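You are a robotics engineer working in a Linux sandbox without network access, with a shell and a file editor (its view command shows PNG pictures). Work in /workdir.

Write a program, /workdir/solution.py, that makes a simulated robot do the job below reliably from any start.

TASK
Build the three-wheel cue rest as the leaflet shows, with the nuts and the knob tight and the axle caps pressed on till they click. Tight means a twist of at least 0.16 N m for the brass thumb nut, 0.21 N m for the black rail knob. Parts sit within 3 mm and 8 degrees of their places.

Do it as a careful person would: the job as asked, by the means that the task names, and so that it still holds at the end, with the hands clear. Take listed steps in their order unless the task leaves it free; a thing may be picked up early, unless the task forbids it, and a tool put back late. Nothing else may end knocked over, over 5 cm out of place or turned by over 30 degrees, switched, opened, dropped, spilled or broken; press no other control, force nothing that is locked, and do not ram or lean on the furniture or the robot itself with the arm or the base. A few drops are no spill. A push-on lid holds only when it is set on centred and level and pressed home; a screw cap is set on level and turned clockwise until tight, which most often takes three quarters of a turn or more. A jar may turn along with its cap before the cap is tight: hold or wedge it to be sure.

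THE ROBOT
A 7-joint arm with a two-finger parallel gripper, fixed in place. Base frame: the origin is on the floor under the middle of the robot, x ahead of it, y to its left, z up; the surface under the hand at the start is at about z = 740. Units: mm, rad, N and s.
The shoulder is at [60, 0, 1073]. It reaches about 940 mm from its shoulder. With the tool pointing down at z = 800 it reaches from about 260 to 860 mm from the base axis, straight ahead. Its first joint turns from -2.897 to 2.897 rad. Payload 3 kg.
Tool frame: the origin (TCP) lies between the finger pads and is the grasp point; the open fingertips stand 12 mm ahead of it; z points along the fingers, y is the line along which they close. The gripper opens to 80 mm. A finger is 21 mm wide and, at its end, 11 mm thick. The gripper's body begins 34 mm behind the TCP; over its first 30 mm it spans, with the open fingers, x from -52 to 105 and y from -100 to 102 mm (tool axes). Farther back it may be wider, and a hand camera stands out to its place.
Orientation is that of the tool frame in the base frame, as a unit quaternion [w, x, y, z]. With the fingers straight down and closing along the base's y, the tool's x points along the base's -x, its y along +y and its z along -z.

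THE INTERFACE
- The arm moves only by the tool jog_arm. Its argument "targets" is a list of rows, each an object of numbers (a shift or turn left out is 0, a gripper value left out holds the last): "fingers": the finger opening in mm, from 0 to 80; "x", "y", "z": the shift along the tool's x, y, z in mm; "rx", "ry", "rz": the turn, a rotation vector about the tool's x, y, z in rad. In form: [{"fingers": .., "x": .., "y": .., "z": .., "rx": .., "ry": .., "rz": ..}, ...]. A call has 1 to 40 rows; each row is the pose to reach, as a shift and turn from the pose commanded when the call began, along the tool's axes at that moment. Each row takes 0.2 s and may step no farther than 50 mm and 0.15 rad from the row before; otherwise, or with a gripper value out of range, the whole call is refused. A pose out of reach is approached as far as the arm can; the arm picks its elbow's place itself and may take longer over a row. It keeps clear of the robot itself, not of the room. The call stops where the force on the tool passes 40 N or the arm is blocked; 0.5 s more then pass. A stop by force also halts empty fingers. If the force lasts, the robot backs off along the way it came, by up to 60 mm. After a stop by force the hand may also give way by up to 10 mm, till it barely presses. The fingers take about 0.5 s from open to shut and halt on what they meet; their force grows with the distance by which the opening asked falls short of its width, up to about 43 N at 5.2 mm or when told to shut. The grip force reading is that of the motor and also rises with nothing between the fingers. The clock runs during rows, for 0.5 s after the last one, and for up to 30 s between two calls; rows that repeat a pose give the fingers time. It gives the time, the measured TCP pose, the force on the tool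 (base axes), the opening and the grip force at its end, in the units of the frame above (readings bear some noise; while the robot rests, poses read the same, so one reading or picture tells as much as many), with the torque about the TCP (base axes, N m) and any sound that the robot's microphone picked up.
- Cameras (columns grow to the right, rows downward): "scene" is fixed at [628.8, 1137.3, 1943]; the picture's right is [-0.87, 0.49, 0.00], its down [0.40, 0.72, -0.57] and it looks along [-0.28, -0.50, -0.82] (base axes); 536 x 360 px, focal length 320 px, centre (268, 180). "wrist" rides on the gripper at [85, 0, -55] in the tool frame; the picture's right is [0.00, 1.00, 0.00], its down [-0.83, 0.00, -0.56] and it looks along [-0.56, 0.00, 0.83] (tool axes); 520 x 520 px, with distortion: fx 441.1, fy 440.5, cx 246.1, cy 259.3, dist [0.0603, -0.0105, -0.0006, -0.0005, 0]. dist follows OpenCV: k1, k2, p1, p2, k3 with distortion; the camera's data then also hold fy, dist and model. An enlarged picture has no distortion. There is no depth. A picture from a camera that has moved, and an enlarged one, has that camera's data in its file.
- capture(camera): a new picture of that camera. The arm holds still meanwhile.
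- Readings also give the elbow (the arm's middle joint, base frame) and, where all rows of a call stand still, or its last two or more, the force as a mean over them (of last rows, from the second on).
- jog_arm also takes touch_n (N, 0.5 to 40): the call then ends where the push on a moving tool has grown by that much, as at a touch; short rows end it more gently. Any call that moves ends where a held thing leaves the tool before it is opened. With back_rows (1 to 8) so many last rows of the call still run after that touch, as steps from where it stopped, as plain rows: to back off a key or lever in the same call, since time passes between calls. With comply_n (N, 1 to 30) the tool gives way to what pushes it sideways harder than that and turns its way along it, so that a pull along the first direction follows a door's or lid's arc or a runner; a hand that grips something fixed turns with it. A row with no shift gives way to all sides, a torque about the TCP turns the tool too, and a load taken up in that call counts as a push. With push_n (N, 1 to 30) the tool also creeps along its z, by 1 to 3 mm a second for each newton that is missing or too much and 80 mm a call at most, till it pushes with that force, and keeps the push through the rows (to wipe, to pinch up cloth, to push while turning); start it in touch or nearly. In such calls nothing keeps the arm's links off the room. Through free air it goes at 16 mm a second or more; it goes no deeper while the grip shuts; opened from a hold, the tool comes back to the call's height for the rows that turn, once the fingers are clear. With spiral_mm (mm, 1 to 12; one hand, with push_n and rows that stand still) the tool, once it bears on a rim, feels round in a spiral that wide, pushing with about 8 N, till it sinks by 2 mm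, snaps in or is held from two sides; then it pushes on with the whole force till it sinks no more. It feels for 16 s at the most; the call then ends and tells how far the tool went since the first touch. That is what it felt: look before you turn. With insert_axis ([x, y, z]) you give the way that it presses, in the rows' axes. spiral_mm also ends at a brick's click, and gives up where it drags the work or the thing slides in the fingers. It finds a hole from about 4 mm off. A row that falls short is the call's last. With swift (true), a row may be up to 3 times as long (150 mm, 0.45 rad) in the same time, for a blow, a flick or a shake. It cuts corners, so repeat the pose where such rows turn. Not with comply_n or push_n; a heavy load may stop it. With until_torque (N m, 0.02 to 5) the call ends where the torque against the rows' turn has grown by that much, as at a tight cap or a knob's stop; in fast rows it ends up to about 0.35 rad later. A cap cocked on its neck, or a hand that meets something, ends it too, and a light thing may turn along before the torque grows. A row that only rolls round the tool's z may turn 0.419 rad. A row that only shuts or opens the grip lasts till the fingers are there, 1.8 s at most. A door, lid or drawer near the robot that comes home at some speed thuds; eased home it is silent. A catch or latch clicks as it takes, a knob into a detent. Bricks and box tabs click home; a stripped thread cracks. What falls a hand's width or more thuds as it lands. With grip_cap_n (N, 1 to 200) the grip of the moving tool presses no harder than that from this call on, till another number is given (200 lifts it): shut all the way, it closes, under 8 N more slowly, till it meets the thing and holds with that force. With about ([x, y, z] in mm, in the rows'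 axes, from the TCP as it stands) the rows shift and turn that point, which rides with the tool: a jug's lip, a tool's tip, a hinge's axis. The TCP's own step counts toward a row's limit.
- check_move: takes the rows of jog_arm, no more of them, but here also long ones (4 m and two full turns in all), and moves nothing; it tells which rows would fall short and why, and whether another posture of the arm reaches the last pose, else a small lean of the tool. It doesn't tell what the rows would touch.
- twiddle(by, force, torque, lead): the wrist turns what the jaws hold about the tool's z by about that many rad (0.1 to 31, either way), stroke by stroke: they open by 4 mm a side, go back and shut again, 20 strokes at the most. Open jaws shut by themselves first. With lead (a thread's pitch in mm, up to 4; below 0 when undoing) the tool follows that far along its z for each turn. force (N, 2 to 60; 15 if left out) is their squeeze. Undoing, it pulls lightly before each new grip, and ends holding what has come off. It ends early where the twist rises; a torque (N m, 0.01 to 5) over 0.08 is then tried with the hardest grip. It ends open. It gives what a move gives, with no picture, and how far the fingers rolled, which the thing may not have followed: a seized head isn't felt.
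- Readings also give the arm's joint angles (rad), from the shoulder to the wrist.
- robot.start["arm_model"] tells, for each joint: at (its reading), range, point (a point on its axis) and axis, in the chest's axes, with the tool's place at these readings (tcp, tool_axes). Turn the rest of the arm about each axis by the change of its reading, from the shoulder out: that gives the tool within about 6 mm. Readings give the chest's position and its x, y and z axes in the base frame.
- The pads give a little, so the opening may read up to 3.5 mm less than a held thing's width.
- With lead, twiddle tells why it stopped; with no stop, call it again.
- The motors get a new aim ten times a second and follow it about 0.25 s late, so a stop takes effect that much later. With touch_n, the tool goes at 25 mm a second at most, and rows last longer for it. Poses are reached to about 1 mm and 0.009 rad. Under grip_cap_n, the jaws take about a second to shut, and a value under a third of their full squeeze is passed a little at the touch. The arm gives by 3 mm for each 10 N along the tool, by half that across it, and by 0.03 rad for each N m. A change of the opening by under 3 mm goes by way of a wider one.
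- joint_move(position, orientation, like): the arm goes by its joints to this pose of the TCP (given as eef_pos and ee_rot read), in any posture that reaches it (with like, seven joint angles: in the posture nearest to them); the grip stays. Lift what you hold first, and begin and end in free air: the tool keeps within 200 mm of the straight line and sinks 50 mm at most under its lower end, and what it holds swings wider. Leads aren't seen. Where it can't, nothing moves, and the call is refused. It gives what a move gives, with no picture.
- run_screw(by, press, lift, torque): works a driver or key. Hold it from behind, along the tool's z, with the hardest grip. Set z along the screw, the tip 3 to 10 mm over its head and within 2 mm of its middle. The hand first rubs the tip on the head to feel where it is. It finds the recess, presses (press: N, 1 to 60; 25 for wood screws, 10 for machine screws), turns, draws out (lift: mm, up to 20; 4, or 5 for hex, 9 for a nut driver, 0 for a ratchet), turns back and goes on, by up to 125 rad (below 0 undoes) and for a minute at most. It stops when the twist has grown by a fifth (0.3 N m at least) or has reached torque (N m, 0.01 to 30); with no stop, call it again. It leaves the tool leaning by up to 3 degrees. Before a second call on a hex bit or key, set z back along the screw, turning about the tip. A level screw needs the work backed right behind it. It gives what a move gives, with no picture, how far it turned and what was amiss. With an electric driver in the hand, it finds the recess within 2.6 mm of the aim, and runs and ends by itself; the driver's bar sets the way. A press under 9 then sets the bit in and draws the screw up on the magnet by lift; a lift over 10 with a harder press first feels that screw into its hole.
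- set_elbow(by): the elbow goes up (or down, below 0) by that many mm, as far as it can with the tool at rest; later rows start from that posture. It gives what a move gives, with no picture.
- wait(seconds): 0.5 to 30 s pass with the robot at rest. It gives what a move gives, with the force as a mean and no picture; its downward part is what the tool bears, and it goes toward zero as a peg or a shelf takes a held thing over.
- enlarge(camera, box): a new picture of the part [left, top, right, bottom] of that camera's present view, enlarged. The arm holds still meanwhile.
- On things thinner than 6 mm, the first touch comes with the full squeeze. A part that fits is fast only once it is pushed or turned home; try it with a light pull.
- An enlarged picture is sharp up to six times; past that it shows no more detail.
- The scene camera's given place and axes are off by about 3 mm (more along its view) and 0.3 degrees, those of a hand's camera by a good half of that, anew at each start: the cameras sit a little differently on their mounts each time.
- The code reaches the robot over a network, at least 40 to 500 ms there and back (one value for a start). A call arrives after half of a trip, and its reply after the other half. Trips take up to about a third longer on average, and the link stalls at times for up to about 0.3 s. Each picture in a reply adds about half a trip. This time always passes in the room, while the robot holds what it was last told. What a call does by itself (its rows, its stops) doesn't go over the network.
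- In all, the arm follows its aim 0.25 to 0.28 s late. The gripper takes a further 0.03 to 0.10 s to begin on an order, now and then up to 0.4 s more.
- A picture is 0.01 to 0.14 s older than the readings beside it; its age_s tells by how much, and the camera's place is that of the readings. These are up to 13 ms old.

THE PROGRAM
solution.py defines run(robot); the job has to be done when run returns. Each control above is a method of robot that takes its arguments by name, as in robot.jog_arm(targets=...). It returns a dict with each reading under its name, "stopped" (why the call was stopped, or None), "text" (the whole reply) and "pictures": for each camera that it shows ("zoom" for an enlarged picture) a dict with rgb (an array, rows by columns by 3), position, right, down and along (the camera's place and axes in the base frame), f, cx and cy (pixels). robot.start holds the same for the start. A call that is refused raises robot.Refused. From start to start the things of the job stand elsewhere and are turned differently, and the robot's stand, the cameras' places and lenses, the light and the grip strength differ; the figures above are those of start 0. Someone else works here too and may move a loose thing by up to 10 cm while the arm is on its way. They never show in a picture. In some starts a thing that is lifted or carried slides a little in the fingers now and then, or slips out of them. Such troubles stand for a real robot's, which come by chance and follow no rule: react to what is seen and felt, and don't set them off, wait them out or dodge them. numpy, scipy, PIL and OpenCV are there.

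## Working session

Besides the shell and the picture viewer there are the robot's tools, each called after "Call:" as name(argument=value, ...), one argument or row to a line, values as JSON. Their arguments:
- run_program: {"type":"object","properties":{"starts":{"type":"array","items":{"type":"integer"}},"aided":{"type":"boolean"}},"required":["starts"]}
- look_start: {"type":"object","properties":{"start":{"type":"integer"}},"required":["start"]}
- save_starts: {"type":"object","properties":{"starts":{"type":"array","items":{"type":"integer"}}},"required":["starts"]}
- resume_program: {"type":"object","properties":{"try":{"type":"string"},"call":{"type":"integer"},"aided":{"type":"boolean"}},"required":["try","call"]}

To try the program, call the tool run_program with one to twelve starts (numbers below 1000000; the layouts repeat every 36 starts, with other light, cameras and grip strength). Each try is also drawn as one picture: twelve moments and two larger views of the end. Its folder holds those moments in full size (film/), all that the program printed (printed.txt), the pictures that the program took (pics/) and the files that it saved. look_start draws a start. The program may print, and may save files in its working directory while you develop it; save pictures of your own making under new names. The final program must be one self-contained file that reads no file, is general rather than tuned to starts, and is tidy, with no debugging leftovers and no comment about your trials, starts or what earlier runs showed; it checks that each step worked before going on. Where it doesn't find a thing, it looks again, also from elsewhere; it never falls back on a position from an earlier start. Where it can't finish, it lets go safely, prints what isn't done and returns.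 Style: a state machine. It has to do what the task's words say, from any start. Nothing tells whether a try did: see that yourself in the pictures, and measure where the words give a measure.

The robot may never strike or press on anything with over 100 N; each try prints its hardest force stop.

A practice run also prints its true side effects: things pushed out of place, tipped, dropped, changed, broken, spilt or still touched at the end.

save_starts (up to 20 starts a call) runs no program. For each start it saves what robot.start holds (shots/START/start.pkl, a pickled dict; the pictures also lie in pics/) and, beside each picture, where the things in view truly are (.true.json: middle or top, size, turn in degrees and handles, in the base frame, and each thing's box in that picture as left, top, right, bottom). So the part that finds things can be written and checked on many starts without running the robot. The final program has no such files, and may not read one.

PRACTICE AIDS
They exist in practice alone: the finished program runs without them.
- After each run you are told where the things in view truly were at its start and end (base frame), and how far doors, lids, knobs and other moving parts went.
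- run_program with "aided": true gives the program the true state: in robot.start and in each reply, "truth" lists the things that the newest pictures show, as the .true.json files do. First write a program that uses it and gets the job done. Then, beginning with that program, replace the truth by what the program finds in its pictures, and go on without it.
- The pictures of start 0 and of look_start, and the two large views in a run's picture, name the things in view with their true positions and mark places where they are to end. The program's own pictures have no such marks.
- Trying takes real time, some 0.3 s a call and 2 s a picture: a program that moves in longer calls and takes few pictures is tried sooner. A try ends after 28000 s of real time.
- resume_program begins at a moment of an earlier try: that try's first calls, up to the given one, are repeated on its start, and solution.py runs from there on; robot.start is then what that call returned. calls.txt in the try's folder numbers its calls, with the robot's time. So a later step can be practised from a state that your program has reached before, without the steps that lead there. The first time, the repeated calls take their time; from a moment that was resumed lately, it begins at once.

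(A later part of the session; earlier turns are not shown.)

```bash
cd /workdir && for d in runs/023_*; do echo $d $(ls $d | tr '\n' ' '); done; tail -5 runs/023_start20/printed.txt; wc -l runs/023_*/log.txt; df -h . | tail -1; du -sh runs; free -m
```

```text
runs/023_start20 d0052_loc_slidearm.jpg d0061_hand_slidearm.jpg d0067_hand_slidearm.jpg d0084_peg_slidearm.jpg d0092_loc_slidearm.jpg d0103_hand_slidearm.jpg d0109_hand_slidearm.jpg d0126_peg_slidearm.jpg d0135_loc_slidearm.jpg d0144_hand_slidearm.jpg d0150_hand_slidearm.jpg d0166_peg_slidearm.jpg d0175_loc_washer.jpg d0186_hand_washer.jpg d0192_hand_washer.jpg d0207_peg_washer.jpg d0215_peg_slidearm.jpg d0224_loc_washer.jpg d0234_hand_washer.jpg d0240_hand_washer.jpg d0254_peg_washer.jpg d0262_peg_slidearm.jpg d0271_loc_washer.jpg d0280_hand_washer.jpg d0286_hand_washer.jpg d0302_peg_washer.jpg d0310_peg_slidearm.jpg d0319_loc_thumbnut.jpg d0330_hand_thumbnut.jpg d0336_hand_thumbnut.jpg d0346_peg_thumbnut.jpg d0366_peg_thumbnut.jpg d0383_peg_thumbnut.jpg d0395_peg_thumbnut.jpg d0414_peg_thumbnut.jpg d0423_loc_thumbnut.jpg d0434_hand_thumbnut.jpg d0440_hand_thumbnut.jpg d0449_peg_thumbnut.jpg d0469_peg_thumbnut.jpg d0486_peg_thumbnut.jpg d0498_peg_thumbnut.jpg d0517_peg_thumbnut.jpg d0526_loc_thumbnut.jpg d0535_hand_thumbnut.jpg d0549_loc_thumbnut.jpg d0553_loc_thumbnut.jpg d0563_hand_thumbnut.jpg d0569_hand_thumbnut.jpg d0578_peg_thumbnut.jpg d0598_peg_thumbnut.jpg d0615_peg_thumbnut.jpg d0627_peg_thumbnut.jpg log.txt pics printed.txt rec.pkl solution.py state.pkl
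runs/023_start21 d0048_loc_slidearm.jpg d0057_hand_slidearm.jpg d0071_loc_slidearm.jpg d0080_hand_slidearm.jpg d0086_hand_slidearm.jpg d0099_peg_slidearm.jpg d0107_loc_slidearm.jpg d0116_hand_slidearm.jpg d0122_hand_slidearm.jpg d0138_peg_slidearm.jpg d0146_loc_slidearm.jpg d0155_hand_slidearm.jpg d0161_hand_slidearm.jpg d0175_peg_slidearm.jpg d0184_loc_washer.jpg d0193_hand_washer.jpg d0199_hand_washer.jpg d0216_peg_washer.jpg d0224_peg_slidearm.jpg d0233_loc_washer.jpg d0243_hand_washer.jpg d0249_hand_washer.jpg d0265_peg_washer.jpg d0273_peg_slidearm.jpg d0282_loc_washer.jpg d0291_hand_washer.jpg d0297_hand_washer.jpg d0310_peg_washer.jpg d0318_peg_slidearm.jpg d0327_loc_thumbnut.jpg d0336_hand_thumbnut.jpg d0342_hand_thumbnut.jpg d0349_peg_thumbnut.jpg d0369_peg_thumbnut.jpg d0386_peg_thumbnut.jpg d0398_peg_thumbnut.jpg d0417_peg_thumbnut.jpg d0426_loc_thumbnut.jpg d0435_hand_thumbnut.jpg d0441_hand_thumbnut.jpg d0450_peg_thumbnut.jpg d0470_peg_thumbnut.jpg d0487_peg_thumbnut.jpg d0499_peg_thumbnut.jpg d0518_peg_thumbnut.jpg d0527_loc_thumbnut.jpg d0536_hand_thumbnut.jpg d0550_loc_thumbnut.jpg d0560_hand_thumbnut.jpg d0566_hand_thumbnut.jpg d0572_peg_thumbnut.jpg d0591_peg_thumbnut.jpg d0608_peg_thumbnut.jpg d0620_peg_thumbnut.jpg d0639_peg_thumbnut.jpg d0648_loc_spacer.jpg d0657_hand_spacer.jpg d0663_hand_spacer.jpg log.txt pics printed.txt rec.pkl solution.py state.pkl
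runs/023_start22 d0048_loc_slidearm.jpg d0058_hand_slidearm.jpg d0065_hand_slidearm.jpg d0078_peg_slidearm.jpg d0087_loc_slidearm.jpg d0098_hand_slidearm.jpg d0104_hand_slidearm.jpg d0121_peg_slidearm.jpg d0129_loc_slidearm.jpg d0138_hand_slidearm.jpg d0144_hand_slidearm.jpg d0160_peg_slidearm.jpg d0168_loc_washer.jpg d0178_hand_washer.jpg d0184_hand_washer.jpg d0200_peg_washer.jpg d0208_peg_slidearm.jpg d0217_loc_washer.jpg d0226_hand_washer.jpg d0232_hand_washer.jpg d0248_peg_washer.jpg d0256_peg_slidearm.jpg d0265_loc_washer.jpg d0274_hand_washer.jpg d0280_hand_washer.jpg d0296_peg_washer.jpg d0304_peg_slidearm.jpg d0313_loc_thumbnut.jpg d0317_loc_thumbnut.jpg d0328_hand_thumbnut.jpg d0334_hand_thumbnut.jpg d0344_peg_thumbnut.jpg d0363_peg_thumbnut.jpg d0380_peg_thumbnut.jpg d0392_peg_thumbnut.jpg d0411_peg_thumbnut.jpg d0420_loc_thumbnut.jpg d0429_hand_thumbnut.jpg d0443_loc_thumbnut.jpg d0453_hand_thumbnut.jpg d0459_hand_thumbnut.jpg d0468_peg_thumbnut.jpg d0488_peg_thumbnut.jpg d0505_peg_thumbnut.jpg d0517_peg_thumbnut.jpg d0536_peg_thumbnut.jpg d0545_loc_thumbnut.jpg d0555_hand_thumbnut.jpg d0562_hand_thumbnut.jpg d0571_peg_thumbnut.jpg d0591_peg_thumbnut.jpg d0608_peg_thumbnut.jpg d0620_peg_thumbnut.jpg log.txt pics printed.txt rec.pkl solution.py state.pkl
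runs/023_start23 d0048_loc_slidearm.jpg d0057_hand_slidearm.jpg d0063_hand_slidearm.jpg d0076_peg_slidearm.jpg d0085_loc_slidearm.jpg d0095_hand_slidearm.jpg d0102_hand_slidearm.jpg d0115_peg_slidearm.jpg d0124_loc_slidearm.jpg d0135_hand_slidearm.jpg d0141_hand_slidearm.jpg d0157_peg_slidearm.jpg d0166_loc_washer.jpg d0176_hand_washer.jpg d0182_hand_washer.jpg d0198_peg_washer.jpg d0206_peg_slidearm.jpg d0215_loc_washer.jpg d0225_hand_washer.jpg d0231_hand_washer.jpg d0247_peg_washer.jpg d0255_peg_slidearm.jpg d0264_loc_washer.jpg d0273_hand_washer.jpg d0279_hand_washer.jpg d0293_peg_washer.jpg d0301_peg_slidearm.jpg d0310_loc_thumbnut.jpg d0319_hand_thumbnut.jpg d0325_hand_thumbnut.jpg d0334_peg_thumbnut.jpg d0353_peg_thumbnut.jpg d0370_peg_thumbnut.jpg d0382_peg_thumbnut.jpg d0401_peg_thumbnut.jpg d0410_loc_thumbnut.jpg d0419_hand_thumbnut.jpg d0425_hand_thumbnut.jpg d0436_peg_thumbnut.jpg d0455_peg_thumbnut.jpg d0472_peg_thumbnut.jpg d0484_peg_thumbnut.jpg d0503_peg_thumbnut.jpg d0512_loc_thumbnut.jpg d0522_hand_thumbnut.jpg d0528_hand_thumbnut.jpg d0534_peg_thumbnut.jpg d0554_peg_thumbnut.jpg d0571_peg_thumbnut.jpg d0583_peg_thumbnut.jpg d0602_peg_thumbnut.jpg d0611_loc_spacer.jpg d0621_hand_spacer.jpg d0627_hand_spacer.jpg log.txt pics printed.txt rec.pkl solution.py state.pkl
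runs/023_start24 d0048_loc_slidearm.jpg d0057_hand_slidearm.jpg d0063_hand_slidearm.jpg d0076_peg_slidearm.jpg d0084_loc_slidearm.jpg d0093_hand_slidearm.jpg d0100_hand_slidearm.jpg d0114_peg_slidearm.jpg d0122_loc_slidearm.jpg d0131_hand_slidearm.jpg d0138_hand_slidearm.jpg d0153_peg_slidearm.jpg d0161_loc_washer.jpg d0172_hand_washer.jpg d0178_hand_washer.jpg d0191_peg_washer.jpg d0199_peg_slidearm.jpg d0208_loc_washer.jpg d0217_hand_washer.jpg d0223_hand_washer.jpg d0240_peg_washer.jpg d0248_peg_slidearm.jpg d0257_loc_washer.jpg d0266_hand_washer.jpg d0272_hand_washer.jpg d0287_peg_washer.jpg d0295_peg_slidearm.jpg d0304_loc_thumbnut.jpg d0313_hand_thumbnut.jpg d0319_hand_thumbnut.jpg d0327_peg_thumbnut.jpg d0346_peg_thumbnut.jpg d0363_peg_thumbnut.jpg d0375_peg_thumbnut.jpg d0394_peg_thumbnut.jpg d0403_loc_thumbnut.jpg d0407_loc_thumbnut.jpg d0416_hand_thumbnut.jpg d0430_loc_thumbnut.jpg d0434_loc_thumbnut.jpg d0443_hand_thumbnut.jpg d0449_hand_thumbnut.jpg d0457_peg_thumbnut.jpg d0477_peg_thumbnut.jpg d0494_peg_thumbnut.jpg d0506_peg_thumbnut.jpg d0525_peg_thumbnut.jpg d0534_loc_thumbnut.jpg d0538_loc_thumbnut.jpg d0547_hand_thumbnut.jpg d0553_hand_thumbnut.jpg d0559_peg_thumbnut.jpg d0578_peg_thumbnut.jpg d0595_peg_thumbnut.jpg d0607_peg_thumbnut.jpg log.txt pics printed.txt rec.pkl solution.py state.pkl
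runs/023_start25 d0048_loc_slidearm.jpg d0057_hand_slidearm.jpg d0071_loc_slidearm.jpg d0080_hand_slidearm.jpg d0086_hand_slidearm.jpg d0103_peg_slidearm.jpg d0112_loc_slidearm.jpg d0122_hand_slidearm.jpg d0128_hand_slidearm.jpg d0144_peg_slidearm.jpg d0152_loc_slidearm.jpg d0161_hand_slidearm.jpg d0167_hand_slidearm.jpg d0183_peg_slidearm.jpg d0192_loc_washer.jpg d0201_hand_washer.jpg d0207_hand_washer.jpg d0221_peg_washer.jpg d0229_peg_slidearm.jpg d0238_loc_washer.jpg d0250_hand_washer.jpg d0256_hand_washer.jpg d0267_hand_washer.jpg d0283_peg_washer.jpg d0291_peg_slidearm.jpg d0300_loc_washer.jpg d0312_hand_washer.jpg d0318_hand_washer.jpg d0332_peg_washer.jpg d0340_peg_slidearm.jpg d0349_loc_thumbnut.jpg d0353_loc_thumbnut.jpg d0369_loc_thumbnut.jpg d0379_hand_thumbnut.jpg d0385_hand_thumbnut.jpg d0393_peg_thumbnut.jpg d0413_peg_thumbnut.jpg d0430_peg_thumbnut.jpg d0442_peg_thumbnut.jpg d0461_peg_thumbnut.jpg d0470_loc_thumbnut.jpg d0474_loc_thumbnut.jpg d0483_hand_thumbnut.jpg d0489_hand_thumbnut.jpg d0498_peg_thumbnut.jpg d0518_peg_thumbnut.jpg d0535_peg_thumbnut.jpg d0547_peg_thumbnut.jpg d0566_peg_thumbnut.jpg d0575_loc_thumbnut.jpg d0579_loc_thumbnut.jpg d0589_hand_thumbnut.jpg d0595_hand_thumbnut.jpg d0602_peg_thumbnut.jpg d0622_peg_thumbnut.jpg d0639_peg_thumbnut.jpg log.txt pics printed.txt rec.pkl solution.py state.pkl
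runs/023_start40 d0048_loc_slidearm.jpg d0057_hand_slidearm.jpg d0071_loc_slidearm.jpg d0100_loc_slidearm.jpg d0109_hand_slidearm.jpg d0115_hand_slidearm.jpg d0130_peg_slidearm.jpg d0139_loc_slidearm.jpg d0148_hand_slidearm.jpg d0162_loc_slidearm.jpg d0172_hand_slidearm.jpg d0178_hand_slidearm.jpg d0194_peg_slidearm.jpg d0202_loc_slidearm.jpg d0229_loc_slidearm.jpg d0238_hand_slidearm.jpg d0244_hand_slidearm.jpg d0257_peg_slidearm.jpg d0265_loc_washer.jpg d0275_hand_washer.jpg d0281_hand_washer.jpg d0294_peg_washer.jpg d0302_peg_slidearm.jpg d0311_loc_washer.jpg d0320_hand_washer.jpg d0326_hand_washer.jpg d0342_peg_washer.jpg d0350_peg_slidearm.jpg d0359_loc_washer.jpg d0368_hand_washer.jpg d0374_hand_washer.jpg d0390_peg_washer.jpg d0398_peg_slidearm.jpg d0407_loc_thumbnut.jpg d0416_hand_thumbnut.jpg d0422_hand_thumbnut.jpg d0428_peg_thumbnut.jpg d0447_peg_thumbnut.jpg d0464_peg_thumbnut.jpg d0476_peg_thumbnut.jpg d0495_peg_thumbnut.jpg d0504_loc_thumbnut.jpg d0508_loc_thumbnut.jpg d0519_hand_thumbnut.jpg d0525_hand_thumbnut.jpg d0535_peg_thumbnut.jpg d0555_peg_thumbnut.jpg d0572_peg_thumbnut.jpg d0584_peg_thumbnut.jpg d0603_peg_thumbnut.jpg d0612_loc_thumbnut.jpg d0616_loc_thumbnut.jpg d0625_hand_thumbnut.jpg d0631_hand_thumbnut.jpg d0640_peg_thumbnut.jpg log.txt pics printed.txt rec.pkl solution.py state.pkl
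runs/023_start42 d0048_loc_slidearm.jpg d0057_hand_slidearm.jpg d0063_hand_slidearm.jpg d0079_peg_slidearm.jpg d0088_loc_slidearm.jpg d0097_hand_slidearm.jpg d0111_loc_slidearm.jpg d0121_hand_slidearm.jpg d0127_hand_slidearm.jpg d0144_peg_slidearm.jpg d0152_loc_slidearm.jpg d0162_hand_slidearm.jpg d0169_hand_slidearm.jpg d0183_peg_slidearm.jpg d0191_loc_washer.jpg d0200_hand_washer.jpg d0206_hand_washer.jpg d0222_peg_washer.jpg d0230_peg_slidearm.jpg d0239_loc_washer.jpg d0248_hand_washer.jpg d0254_hand_washer.jpg d0265_hand_washer.jpg d0278_peg_washer.jpg d0286_peg_slidearm.jpg d0295_loc_washer.jpg d0305_hand_washer.jpg d0311_hand_washer.jpg d0328_peg_washer.jpg d0336_peg_slidearm.jpg d0345_loc_thumbnut.jpg d0354_hand_thumbnut.jpg d0360_hand_thumbnut.jpg d0369_peg_thumbnut.jpg d0388_peg_thumbnut.jpg d0405_peg_thumbnut.jpg d0417_peg_thumbnut.jpg d0436_peg_thumbnut.jpg d0445_loc_thumbnut.jpg d0449_loc_thumbnut.jpg d0458_hand_thumbnut.jpg d0464_hand_thumbnut.jpg d0473_peg_thumbnut.jpg d0492_peg_thumbnut.jpg d0509_peg_thumbnut.jpg d0521_peg_thumbnut.jpg d0540_peg_thumbnut.jpg d0549_loc_thumbnut.jpg d0553_loc_thumbnut.jpg d0562_hand_thumbnut.jpg d0568_hand_thumbnut.jpg d0577_peg_thumbnut.jpg d0597_peg_thumbnut.jpg log.txt pics printed.txt rec.pkl solution.py state.pkl
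runs/023_start45 d0048_loc_slidearm.jpg d0058_hand_slidearm.jpg d0064_hand_slidearm.jpg d0080_peg_slidearm.jpg d0089_loc_slidearm.jpg d0101_hand_slidearm.jpg d0107_hand_slidearm.jpg d0123_peg_slidearm.jpg d0131_loc_slidearm.jpg d0141_hand_slidearm.jpg d0147_hand_slidearm.jpg d0163_peg_slidearm.jpg d0171_loc_washer.jpg d0180_hand_washer.jpg d0186_hand_washer.jpg d0202_peg_washer.jpg d0210_peg_slidearm.jpg d0219_loc_washer.jpg d0229_hand_washer.jpg d0235_hand_washer.jpg d0252_peg_washer.jpg d0260_peg_slidearm.jpg d0269_loc_washer.jpg d0279_hand_washer.jpg d0285_hand_washer.jpg d0294_hand_washer.jpg d0307_peg_washer.jpg d0315_peg_slidearm.jpg d0324_loc_thumbnut.jpg d0328_loc_thumbnut.jpg d0337_hand_thumbnut.jpg d0343_hand_thumbnut.jpg d0352_peg_thumbnut.jpg d0372_peg_thumbnut.jpg d0389_peg_thumbnut.jpg d0401_peg_thumbnut.jpg d0420_peg_thumbnut.jpg d0429_loc_thumbnut.jpg d0433_loc_thumbnut.jpg d0442_hand_thumbnut.jpg d0448_hand_thumbnut.jpg d0457_peg_thumbnut.jpg d0477_peg_thumbnut.jpg d0494_peg_thumbnut.jpg d0506_peg_thumbnut.jpg d0525_peg_thumbnut.jpg d0534_loc_thumbnut.jpg d0543_hand_thumbnut.jpg d0549_hand_thumbnut.jpg d0560_hand_thumbnut.jpg d0568_peg_thumbnut.jpg d0588_peg_thumbnut.jpg d0605_peg_thumbnut.jpg log.txt pics printed.txt rec.pkl solution.py state.pkl
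runs/023_start75 d0048_loc_slidearm.jpg d0057_hand_slidearm.jpg d0063_hand_slidearm.jpg d0080_peg_slidearm.jpg d0088_loc_slidearm.jpg d0097_hand_slidearm.jpg d0103_hand_slidearm.jpg d0117_peg_slidearm.jpg d0125_loc_slidearm.jpg d0135_hand_slidearm.jpg d0141_hand_slidearm.jpg d0158_peg_slidearm.jpg d0166_loc_washer.jpg d0177_hand_washer.jpg d0183_hand_washer.jpg d0199_peg_washer.jpg d0207_peg_slidearm.jpg d0216_loc_washer.jpg d0225_hand_washer.jpg d0231_hand_washer.jpg d0247_peg_washer.jpg d0255_peg_slidearm.jpg d0264_loc_washer.jpg d0273_hand_washer.jpg d0279_hand_washer.jpg d0295_peg_washer.jpg d0303_peg_slidearm.jpg d0312_loc_thumbnut.jpg d0323_hand_thumbnut.jpg d0329_hand_thumbnut.jpg d0339_peg_thumbnut.jpg d0359_peg_thumbnut.jpg d0376_peg_thumbnut.jpg d0388_peg_thumbnut.jpg d0407_peg_thumbnut.jpg d0416_loc_thumbnut.jpg d0420_loc_thumbnut.jpg d0429_hand_thumbnut.jpg d0435_hand_thumbnut.jpg d0442_peg_thumbnut.jpg d0462_peg_thumbnut.jpg d0479_peg_thumbnut.jpg d0491_peg_thumbnut.jpg d0510_peg_thumbnut.jpg d0519_loc_thumbnut.jpg d0528_hand_thumbnut.jpg d0534_hand_thumbnut.jpg d0543_peg_thumbnut.jpg d0562_peg_thumbnut.jpg d0579_peg_thumbnut.jpg d0591_peg_thumbnut.jpg d0610_peg_thumbnut.jpg d0619_loc_spacer.jpg d0628_hand_spacer.jpg d0634_hand_spacer.jpg d0649_peg_spacer.jpg d0658_loc_spacer.jpg d0668_hand_spacer.jpg d0674_hand_spacer.jpg d0688_peg_spacer.jpg d0697_loc_spacer.jpg log.txt pics printed.txt rec.pkl solution.py state.pkl
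runs/023_start77 d0049_loc_slidearm.jpg d0059_hand_slidearm.jpg d0073_loc_slidearm.jpg d0082_hand_slidearm.jpg d0088_hand_slidearm.jpg d0104_peg_slidearm.jpg d0113_loc_slidearm.jpg d0122_hand_slidearm.jpg d0128_hand_slidearm.jpg d0144_peg_slidearm.jpg d0152_loc_slidearm.jpg d0161_hand_slidearm.jpg d0175_loc_slidearm.jpg d0187_hand_slidearm.jpg d0193_hand_slidearm.jpg d0209_peg_slidearm.jpg d0217_loc_washer.jpg d0227_hand_washer.jpg d0233_hand_washer.jpg d0249_peg_washer.jpg d0257_peg_slidearm.jpg d0266_loc_washer.jpg d0275_hand_washer.jpg d0281_hand_washer.jpg d0295_peg_washer.jpg d0303_peg_slidearm.jpg d0312_loc_washer.jpg d0322_hand_washer.jpg d0328_hand_washer.jpg d0341_peg_washer.jpg d0349_peg_slidearm.jpg d0358_loc_thumbnut.jpg d0369_hand_thumbnut.jpg d0375_hand_thumbnut.jpg d0384_peg_thumbnut.jpg d0403_peg_thumbnut.jpg d0420_peg_thumbnut.jpg d0432_peg_thumbnut.jpg d0451_peg_thumbnut.jpg d0460_loc_thumbnut.jpg d0469_hand_thumbnut.jpg d0475_hand_thumbnut.jpg d0483_peg_thumbnut.jpg d0502_peg_thumbnut.jpg d0519_peg_thumbnut.jpg d0531_peg_thumbnut.jpg d0550_peg_thumbnut.jpg d0559_loc_thumbnut.jpg d0569_hand_thumbnut.jpg d0583_loc_thumbnut.jpg d0587_loc_thumbnut.jpg d0597_hand_thumbnut.jpg d0603_hand_thumbnut.jpg d0612_peg_thumbnut.jpg d0632_peg_thumbnut.jpg d0649_peg_thumbnut.jpg log.txt pics printed.txt rec.pkl solution.py state.pkl
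runs/023_start87 d0048_loc_slidearm.jpg d0060_hand_slidearm.jpg d0066_hand_slidearm.jpg d0081_peg_slidearm.jpg d0089_loc_slidearm.jpg d0099_hand_slidearm.jpg d0105_hand_slidearm.jpg d0122_peg_slidearm.jpg d0131_loc_slidearm.jpg d0141_hand_slidearm.jpg d0147_hand_slidearm.jpg d0163_peg_slidearm.jpg d0171_loc_washer.jpg d0181_hand_washer.jpg d0187_hand_washer.jpg d0203_peg_washer.jpg d0211_peg_slidearm.jpg d0220_loc_washer.jpg d0232_hand_washer.jpg d0238_hand_washer.jpg d0254_peg_washer.jpg d0262_peg_slidearm.jpg d0271_loc_washer.jpg d0280_hand_washer.jpg d0286_hand_washer.jpg d0301_peg_washer.jpg d0309_peg_slidearm.jpg d0314_peg_slidearm.jpg d0331_peg_slidearm.jpg d0340_loc_thumbnut.jpg d0344_loc_thumbnut.jpg d0354_hand_thumbnut.jpg d0360_hand_thumbnut.jpg d0371_hand_thumbnut.jpg d0381_peg_thumbnut.jpg d0401_peg_thumbnut.jpg d0418_peg_thumbnut.jpg d0430_peg_thumbnut.jpg d0449_peg_thumbnut.jpg d0458_loc_thumbnut.jpg d0470_hand_thumbnut.jpg d0484_loc_thumbnut.jpg d0488_loc_thumbnut.jpg d0499_hand_thumbnut.jpg d0505_hand_thumbnut.jpg d0514_peg_thumbnut.jpg d0534_peg_thumbnut.jpg d0551_peg_thumbnut.jpg d0563_peg_thumbnut.jpg d0582_peg_thumbnut.jpg d0591_loc_thumbnut.jpg d0610_loc_thumbnut.jpg d0614_loc_thumbnut.jpg d0624_hand_thumbnut.jpg log.txt pics printed.txt rec.pkl solution.py state.pkl
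   231 runs/023_start20/log.txt
   249 runs/023_start21/log.txt
   230 runs/023_start22/log.txt
   232 runs/023_start23/log.txt
   246 runs/023_start24/log.txt
   253 runs/023_start25/log.txt
   256 runs/023_start40/log.txt
   235 runs/023_start42/log.txt
   238 runs/023_start45/log.txt
   271 runs/023_start75/log.txt
   236 runs/023_start77/log.txt
   249 runs/023_start87/log.txt
  2926 total
/dev/vda        252G  5.8G   76G   8% /
4.4G	runs
               total        used        free      shared  buff/cache   available
Mem:            3987         383        3591          13         274        3604
Swap:              0           0           0
```

```bash
cd /workdir && for d in runs/023_*; do echo $d $(stat -c '%y' $d/log.txt | cut -c12-19) $(stat -c '%y' $d/solution.py | cut -c12-19) $(wc -c < $d/printed.txt) $(tail -1 $d/log.txt | cut -c1-150); done; dmesg 2>/dev/null | tail -10; ps aux --sort=-rss | head -8; uptime
```

```text
runs/023_start20 22:03:18 21:20:25 0 2568 1015 #634 {'until_torque': 0.24} ['stopped in row 15: the torque grew by the amount asked'] [-0.4, -0.1, 0.1] 24.4
runs/023_start21 22:01:06 21:19:25 0 2500 1100 #665 height -0.35 xy [ 0.16 -0.29] F [ 0. -0.9 1.3]
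runs/023_start22 22:03:15 21:19:23 0 2631 1098 #628 {'until_torque': 0.24} ['stopped in row 3: the torque grew by the amount asked'] [0.0, -0.8, -1.0] 24.3
runs/023_start23 22:03:20 21:20:25 0 2569 1141 #633 height -0.20 xy [ 0.26 -0.74] F [ 0.6 0.2 -0.3]
runs/023_start24 22:03:21 21:19:56 0 2602 1082 #618 CHECK 8 thumb nut hitches 0
runs/023_start25 22:03:13 21:19:56 39 2595 1088 #647 {'until_torque': 0.08} ['stopped in row 11: the torque grew by the amount asked'] [-0.5, -0.6, 0.8] 24.9
runs/023_start40 21:58:10 21:20:25 84 2259 1099 #640 on_peg [-0.07 -0.16 6.13 0. -0. -0. ] ag [0.5] truth d [-0.48 0.58 -0.66] tilt 0
runs/023_start42 21:58:34 21:19:56 0 2315 1114 #597 on_peg [-0.05 -0.46 3.55 0. 0. -0. ] ag [0.47] truth d [ 0.06 0.11 -0.06] tilt 0
runs/023_start45 21:59:38 21:19:54 0 2383 1034 #613 {'until_torque': 0.08} ['stopped in row 10: the torque grew by the amount asked'] [0.2, -1.5, 0.5] 24.1
runs/023_start75 21:59:31 21:19:23 0 2406 1136 #697 grasp w 15 27 yaw 0.80 lean 0.00 held [0. 0. 9.6] [-0. -0.] r 513
runs/023_start77 21:59:33 21:19:24 0 2408 1095 #649 on_peg [-0.08 -0.37 1.28 0.01 -0. -0. ] ag [0.48] truth d [-0.97 0.06 0.25] tilt 0
runs/023_start87 21:59:38 21:20:22 39 2352 1275 #626 INSERT 8 thumb nut hitches 1
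USER       PID %CPU %MEM    VSZ   RSS TTY      STAT START   TIME COMMAND
root         1  0.6  0.2  62376 11624 ?        S<Ll 16:17   2:05 /process_api --firecracker-init --addr 0.0.0.0:2024 --max-ws-buffer-size 32768 --block-local-connections --log-vsock-port 5002 --control-vsock-port 5001 --listen-vsock-port 2024 --tcp-readiness-only --auth-required
agent      774  0.0  0.1   5868  4788 ?        Ss   16:19   0:00 bash /dev/fd/3
agent     3755  0.0  0.1   7112  4224 ?        R    22:04   0:00 ps aux --sort=-rss
agent     3756  0.0  0.0   7696  3260 ?        S    22:04   0:00 head -8
agent     3618  0.0  0.0   5868  3096 ?        S    22:04   0:00 bash /dev/fd/3
agent     3619  3.7  0.0   5608  2868 ?        S    22:04   0:00 bash /dev/fd/3
 22:04:26 up  5:46,  0 users,  load average: 0.09, 0.70, 2.27
```

```bash
cd /workdir && cat dev/log_tail.py; cat dev/lg; cat dev/lq; cat dev/build.py
```

```text
# ---- development logging
import time, pickle, traceback, sys
np.set_printoptions(precision=2, suppress=True, linewidth=200)
LOG = open('log.txt', 'w'); T0 = time.time(); CUR = {'clock': 0, 'truth': {}, 'n': 0, 'calls': 0}
def log(*a): print(f"{time.time()-T0:5.0f} {CUR['clock']:5.0f} #{CUR['calls']}", *a, file=LOG, flush=True)
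_print = print
def print(*a, **k):
    if 'file' not in k: log('PRINT', *a)
    _print(*a, **k)
STD = ('stops so far', 'clock', 'eef_pos', 'ee_rot', 'joint', 'elbow', 'chest', 'wrist_force', 'moment', 'grip', 'mean', 'truth')
class Spy:
    def __init__(s, r): s.r = r; s.start = r.start; s.Refused = r.Refused
    def note(s, o, k):
        CUR['clock'] = o['clock']; CUR['F'] = np.array(o['wrist_force']); CUR['q'] = np.array(o['joint angles']); CUR['elbow'] = np.array(o['elbow'])
        x = [l[:110].split(';')[0] for l in o['text'].split('\n') if l and not l.startswith(STD)]
        if x: log('      ', {a: b for a, b in k.items() if a != 'targets'}, x, o['wrist_force'], o['grip_width'])
        return o
    def jog_arm(s, **k): CUR['calls'] += 1; return s.note(s.r.jog_arm(**k), k)
    def wait(s, **k): CUR['calls'] += 1; return s.note(s.r.wait(**k), k)
    def set_elbow(s, **k): CUR['calls'] += 1; q = CUR['q']; o = s.note(s.r.set_elbow(**k), {}); log('    set_elbow', q, CUR['q']); return o
    def joint_move(s, **k):
        CUR['calls'] += 1
        try: o = s.note(s.r.joint_move(**k), {})
        except s.r.Refused as e: log('    joint_move refused', e); raise
        log('    joint_move', CUR['q']); return o
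    def check_move(s, **k):
        CUR['calls'] += 1; o = s.r.check_move(**k)
        if 'would fall short' in o:
            CUR['cm'] = CUR.get('cm', 0) + 1
            if CUR['cm'] < 30 or CUR['cm'] % 20 == 0: log('       check_move', o['would fall short'][:120])
        return o
    def enlarge(s, **k):
        CUR['calls'] += 1; o = s.r.enlarge(**k); CUR['truth'] = o.get('truth') or []; return o
def true_near(kind, p):
    ts = [t for t in CUR['truth'] if t['name'].endswith(kind.name.split()[-1])]
    if not ts: return 'no truth'
    t = min(ts, key=lambda t: np.linalg.norm(t['centre'] - p))
    return f"truth d {np.array(t['centre']) - p} tilt {t.get('tilt')}"
def box_mid(kind, T):
    if kind is ARM: return apply(T, [0, 0, 12.5])
    return T[:3, 3]
def overlay(name, shape, T, views, hidden):
    ims = []
    for v in views[-3:]:
        im = np.clip(v.rgb[..., ::-1] * 1.35, 0, 255).astype(np.uint8).copy()
        o = Outline(v, shape, T, hidden); off, tr, sp = o.match(.15)
        for (u, w), t in zip(o.pixels, tr): cv2.circle(im, (int(u*16+.5), int(w*16+.5)), 20, (0, 255, 0) if t > .3 else (0, 0, 255), -1, cv2.LINE_AA, 4)
        ims.append(cv2.resize(im, (520, 520)))
    cv2.imwrite(f"d{CUR['calls']:04d}_{name.replace(' ', '')}.jpg", np.hstack(ims), [1, 80])
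REC = []
def vmeta(v): return dict(call=v.call, given=v.given, focal=v.focal, centre=v.centre, opening=v.opening)
_enlarge = Eyes.enlarge
def enlarge(self, box):
    v = _enlarge(self, box); v.call = CUR['calls']; v.truth = CUR['truth']; return v
Eyes.enlarge = enlarge
def record(what, kind, views, **k):
    b = CUR['b']; m = b.eyes.mount
    with open('rec.pkl', 'ab') as f:
        pickle.dump(dict(what=what, kind=kind.name if kind else None, views=[vmeta(v) for v in views], mount=(m.given, m.error, m.scale),
                         frame=b.bench.frame, board=b.bench.board, fitted=[s.fitted for s in b.steps], step=b.steps.index(b.step),
                         tool=b.arm.pose, held=b.held, truth=CUR['truth'], **k), f)
_locate = locate
def locate(kind, views, near, hidden):
    T = _locate(kind, views, near, hidden); ag = agreement(kind.shape, T, views, hidden)
    log('    locate', kind.name, T[:3, 3], 'tilt %.0f' % np.degrees(slant(T[:3, 2])), 'ag', ag, 'spot', (near - T)[:2, 3], true_near(kind, box_mid(kind, T)) if ag.mean() > .2 else '')
    record('locate', kind, views, near=near, out=T)
    if kind is CUR['b'].step.kind: overlay('loc_' + kind.name, kind.shape, T, views, hidden)
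    return T
_in_hand = in_hand
def in_hand(kind, view, held, hidden):
    H = _in_hand(kind, view, held, hidden); T = view.tool @ H
    log('    in_hand', H[:3, 3], 'moved', (H - held)[:3, 3], 'axis', H[:2, 2], 'ag', agreement(kind.shape, T, [view], hidden), 'w', view.opening, true_near(kind, box_mid(kind, T)))
    record('in_hand', kind, [view], near=held, out=H); overlay('hand_' + kind.name, kind.shape, T, [view], hidden)
    return H
_on_peg = on_peg
def on_peg(kind, views, seat, hidden):
    T = _on_peg(kind, views, seat, hidden)
    log('    on_peg', difference(seat, T), 'ag', agreement(kind.shape, T, views, hidden), true_near(kind, box_mid(kind, T)))
    record('on_peg', kind, views, near=seat, out=T); overlay('peg_' + kind.name, kind.shape, T, views, hidden)
    return T
_las = Builder.look_at_seat
def look_at_seat(self):
    F = self.bench.frame; S = self.bench.seat(self.step); v = _las(self)
    log('    frame', difference(F, self.bench.frame)[[0, 1, 5]] * [1, 1, 100], 'seat', (self.bench.seat(self.step) - S)[:2, 3], 'ag', agreement(FRAME, self.bench.frame, [v], self.hidden(frame=False)),
        *(('base', difference(self.step.base.seat, self.step.base.fitted)[[0, 1, 5]] * [1, 1, 100]) if self.step.base else ()))
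    record('seat', self.step.kind, [v], near=F)
    return v
Builder.look_at_seat = look_at_seat
_height = Builder.height
def height(self):
    h = _height(self)
    if CUR.get('h') != CUR['calls']: log('    height %.2f' % h, 'xy', (self.arm.pose @ self.held - self.bench.seat(self.step))[:2, 3], 'F', CUR['F'])
    CUR['h'] = CUR['calls']; return h
Builder.height = height
_grasps = Planner.grasps
def grasps(self):
    for g in _grasps(self):
        log('    grasp w', g.width, g.opening, 'yaw %.2f lean %.2f' % (posture(g.tool)[0], slant(-g.tool[:3, 2])), 'held', g.held[:3, 3], g.held[:2, 2], 'r %.0f' % np.hypot(*(g.tool[:2, 3] - SHOULDER[:2])))
        yield g
Planner.grasps = grasps
_drags = Planner.drags
def drags(self):
    for d in _drags(self):
        log('    drag', len(d), 'yaw %.2f lean %.2f' % (posture(d[0])[0], slant(-d[0][:3, 2])), 'on part', apply(inverse(self.part.pose), d[0][:3, 3]), 'by', (d[-1] - d[0])[:2, 3])
        yield d
Planner.drags = drags
_likeness = likeness
def likeness(kind, T, views, hidden):
    x = _likeness(kind, T, views, hidden)
    if LOOKS[kind].dark is not None: log('    likeness', kind.name, '%.2f' % x, 'shade', np.array([shade(v, kind.shape, T) for v in views]))
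    return x
_guess = guess
def guess(kind, view, middle, span):
    T = _guess(kind, view, middle, span); a = agreement(kind.shape, T, [view], reach=0.3)[0]
    if a > 0.2: log('    guess %.2f' % a, apply(inverse(CUR['b'].bench.frame), T[:3, 3]).round(), 'tilt %.0f' % np.degrees(slant(T[:3, 2])), true_near(kind, box_mid(kind, T)))
    record('guess', kind, [view], near=middle, span=span, out=T)
    return T
def traced(name):
    f = getattr(Builder, name)
    def g(self):
        log(name.upper(), self.steps.index(self.step), self.step.kind.name, 'hitches', self.step.hitches, *(('q', CUR['q'], 'elbow z', CUR['elbow'][2]) if name in ('choose', 'recover') and 'q' in CUR else ()))
        if name == 'choose' and self.bench:
            with open('state.pkl', 'ab') as fh:
                m = self.eyes.mount
                pickle.dump(dict(call=CUR['calls'], mount=(m.given, m.error, m.scale), offset=self.arm.offset, frame=self.bench.frame, board=self.bench.board, leaflet=CUR.get('leaflet'),
                                 steps=[(s.fitted, s.fast, s.done) for s in self.steps], loose=[(p.kind.name, p.pose) for p in self.bench.loose]), fh)
            if CUR.get('stop') and CUR['stop'](self): return None
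        r = f(self)
        if name in ('survey', 'search'):
            log('   ', dict(Counter(p.kind.name for p in self.bench.loose)), self.eyes.mount.error[:3, 3], self.eyes.mount.scale, self.arm.offset)
        return r
    setattr(Builder, name, g)
for n in 'find_frame survey choose search comb centre take_nut inspect pick drag carry lay_down insert screw tighten check recover give_up finish'.split():
    if hasattr(Builder, n): traced(n)
_lay = Bench.lay_out
def lay_out(self, board, leaflet): CUR['leaflet'] = leaflet; _lay(self, board, leaflet)
Bench.lay_out = lay_out
def run(robot):
    b = CUR['b'] = Builder(Spy(robot))
    try:
        CUR.get('main', Builder.work)(b)
    except Exception:
        log(traceback.format_exc()); raise
    log('END', sum(s.done for s in b.steps), 'hitches', [s.hitches for s in b.steps], 'cpu %.0f' % time.process_time())
#!/bin/bash
# usage: lg run_dir [from_call] [to_call]
grep -v "\['stops so far[^']*'\]" runs/$1/log.txt | sed -e "s/'stops so far[^']*', //; s/the force on the tool changed by as much as was asked/touch/; s/the torque grew by the amount asked/torque/; s/stopped in row/r/; s/  */ /g" | awk -v a=${2:-0} -v b=${3:-99999} '{n=substr($3,2)+0; if (n>=a && n<=b) {$1="";$2="";print substr($0,3,230)}}'
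#!/bin/bash
# brief log: states that are out of the ordinary
dev/lg "$@" | grep -v "CHOOSE\|INSPECT\|PICK\|CARRY\|INSERT\|CHECK\|likeness\| frame \[\|touch_n': 4\|no truth\|SCREW\|TIGHTEN" | cut -c1-${W:-150}
import sys,glob
s=''.join(open(f).read() for f in sorted(glob.glob('/workdir/src/*.py')))
open('/workdir/dev/lib.py','w').write(s)
for t in sys.argv[1:]: s+='\n'+open(t).read()
open('/workdir/solution.py','w').write(s.rstrip()+'\n')
```

```bash
cd /workdir && for d in runs/023_*; do echo "== $d"; grep -h "PRINT\|RECOVER\|SEARCH\|COMB\|DRAG\|joint_move\|Traceback\|set_elbow" $d/log.txt | cut -c1-140 | head -12; done; python3 dev/t_bend.py 2>&1 | tail -15
```

```text
== runs/023_start20
== runs/023_start21
== runs/023_start22
== runs/023_start23
== runs/023_start24
== runs/023_start25
 1191   575 #357 PRINT thumb nut: the part isn't where it was
 1191   575 #357 RECOVER 6 thumb nut hitches 1 q [ 0.37  0.79  0.25  1.64 -0.25  0.75 -0.58] elbow z 1237.5
== runs/023_start40
  331   152 #82 PRINT slide arm: the arm was stopped on its way
  331   152 #82 RECOVER 0 slide arm hitches 2 q [ 0.18  0.7   0.35  1.85 -0.38  0.65 -0.94] elbow z 1266.4
  335   157 #86 SEARCH 0 slide arm hitches 2
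  824   385 #211 PRINT slide arm: the arm was stopped on its way
  824   385 #211 RECOVER 2 slide arm hitches 1 q [ 0.52  0.7   0.18  1.81 -0.18  0.65 -0.56] elbow z 1264.1
  827   390 #215 SEARCH 2 slide arm hitches 1
== runs/023_start42
== runs/023_start45
== runs/023_start75
== runs/023_start77
== runs/023_start87
 2238  1198 #595 PRINT thumb nut: the part isn't where it was
 2238  1198 #595 RECOVER 8 thumb nut hitches 1 q [ 0.2   0.56  0.35  2.06 -0.34  0.58 -0.53] elbow z 1298.5
022_start41 #1285 [ 0.26  0.64  0.42  2.14 -2.45 -0.57  0.86] bend 0.16 r 432 z 832 yaw 1.23 lean 0.60
022_start44 #419 [ 0.76  0.13 -0.47  2.7  -0.86  0.09  1.3 ] bend 0.01 r 432 z 849 yaw -0.53 lean 0.30
022_start47 #1154 [-0.91  1.12  1.37  2.12 -1.27  1.18 -2.74] bend 0.59 r 551 z 866 yaw 3.50 lean 0.00
022_start47 #1162 [-0.5   1.24  1.27  1.55 -1.22  1.29 -2.92] bend 0.84 r 690 z 868 yaw 3.49 lean 0.00
022_start47 #1170 [-0.81  1.2   1.29  1.74 -1.23  1.25 -2.86] bend 0.75 r 648 z 864 yaw 3.49 lean 0.00
022_start47 #1178 [-0.82  1.15  1.36  1.94 -1.23  1.24 -2.8 ] bend 0.70 r 598 z 880 yaw 3.49 lean 0.00
022_start47 #1186 [-0.67  1.19  1.32  1.73 -1.22  1.27 -2.87] bend 0.78 r 652 z 883 yaw 3.50 lean 0.01
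022_start47 #1194 [-0.78  1.18  1.33  1.79 -1.22  1.27 -2.85] bend 0.76 r 636 z 880 yaw 3.50 lean 0.00
022_start51 #117 [ 0.69 -0.14  0.59  2.92 -0.04  0.21  0.62] bend 0.21 r 364 z 868 yaw -0.54 lean 0.15
022_start51 #474 [ 1.02  0.15 -0.45  2.67 -0.8   0.1   1.25] bend 0.03 r 445 z 850 yaw -0.53 lean 0.30
022_start51 #1232 [ 0.02  0.56 -0.06  2.25 -1.65 -0.57  0.61] bend -0.19 r 501 z 831 yaw 0.78 lean 0.60
022_start51 #1348 [-0.08  0.59  0.05  2.14 -1.9  -0.57  0.76] bend -0.09 r 504 z 836 yaw 0.88 lean 0.60
022_start53 #1165 [-0.18  1.03  1.37  2.22 -1.22  1.11 -2.74] bend 0.56 r 522 z 868 yaw 3.50 lean 0.00
[[0.66 0.9  0.82 0.99 0.93]
 [0.52 0.63 0.59 0.57 0.47]]
```

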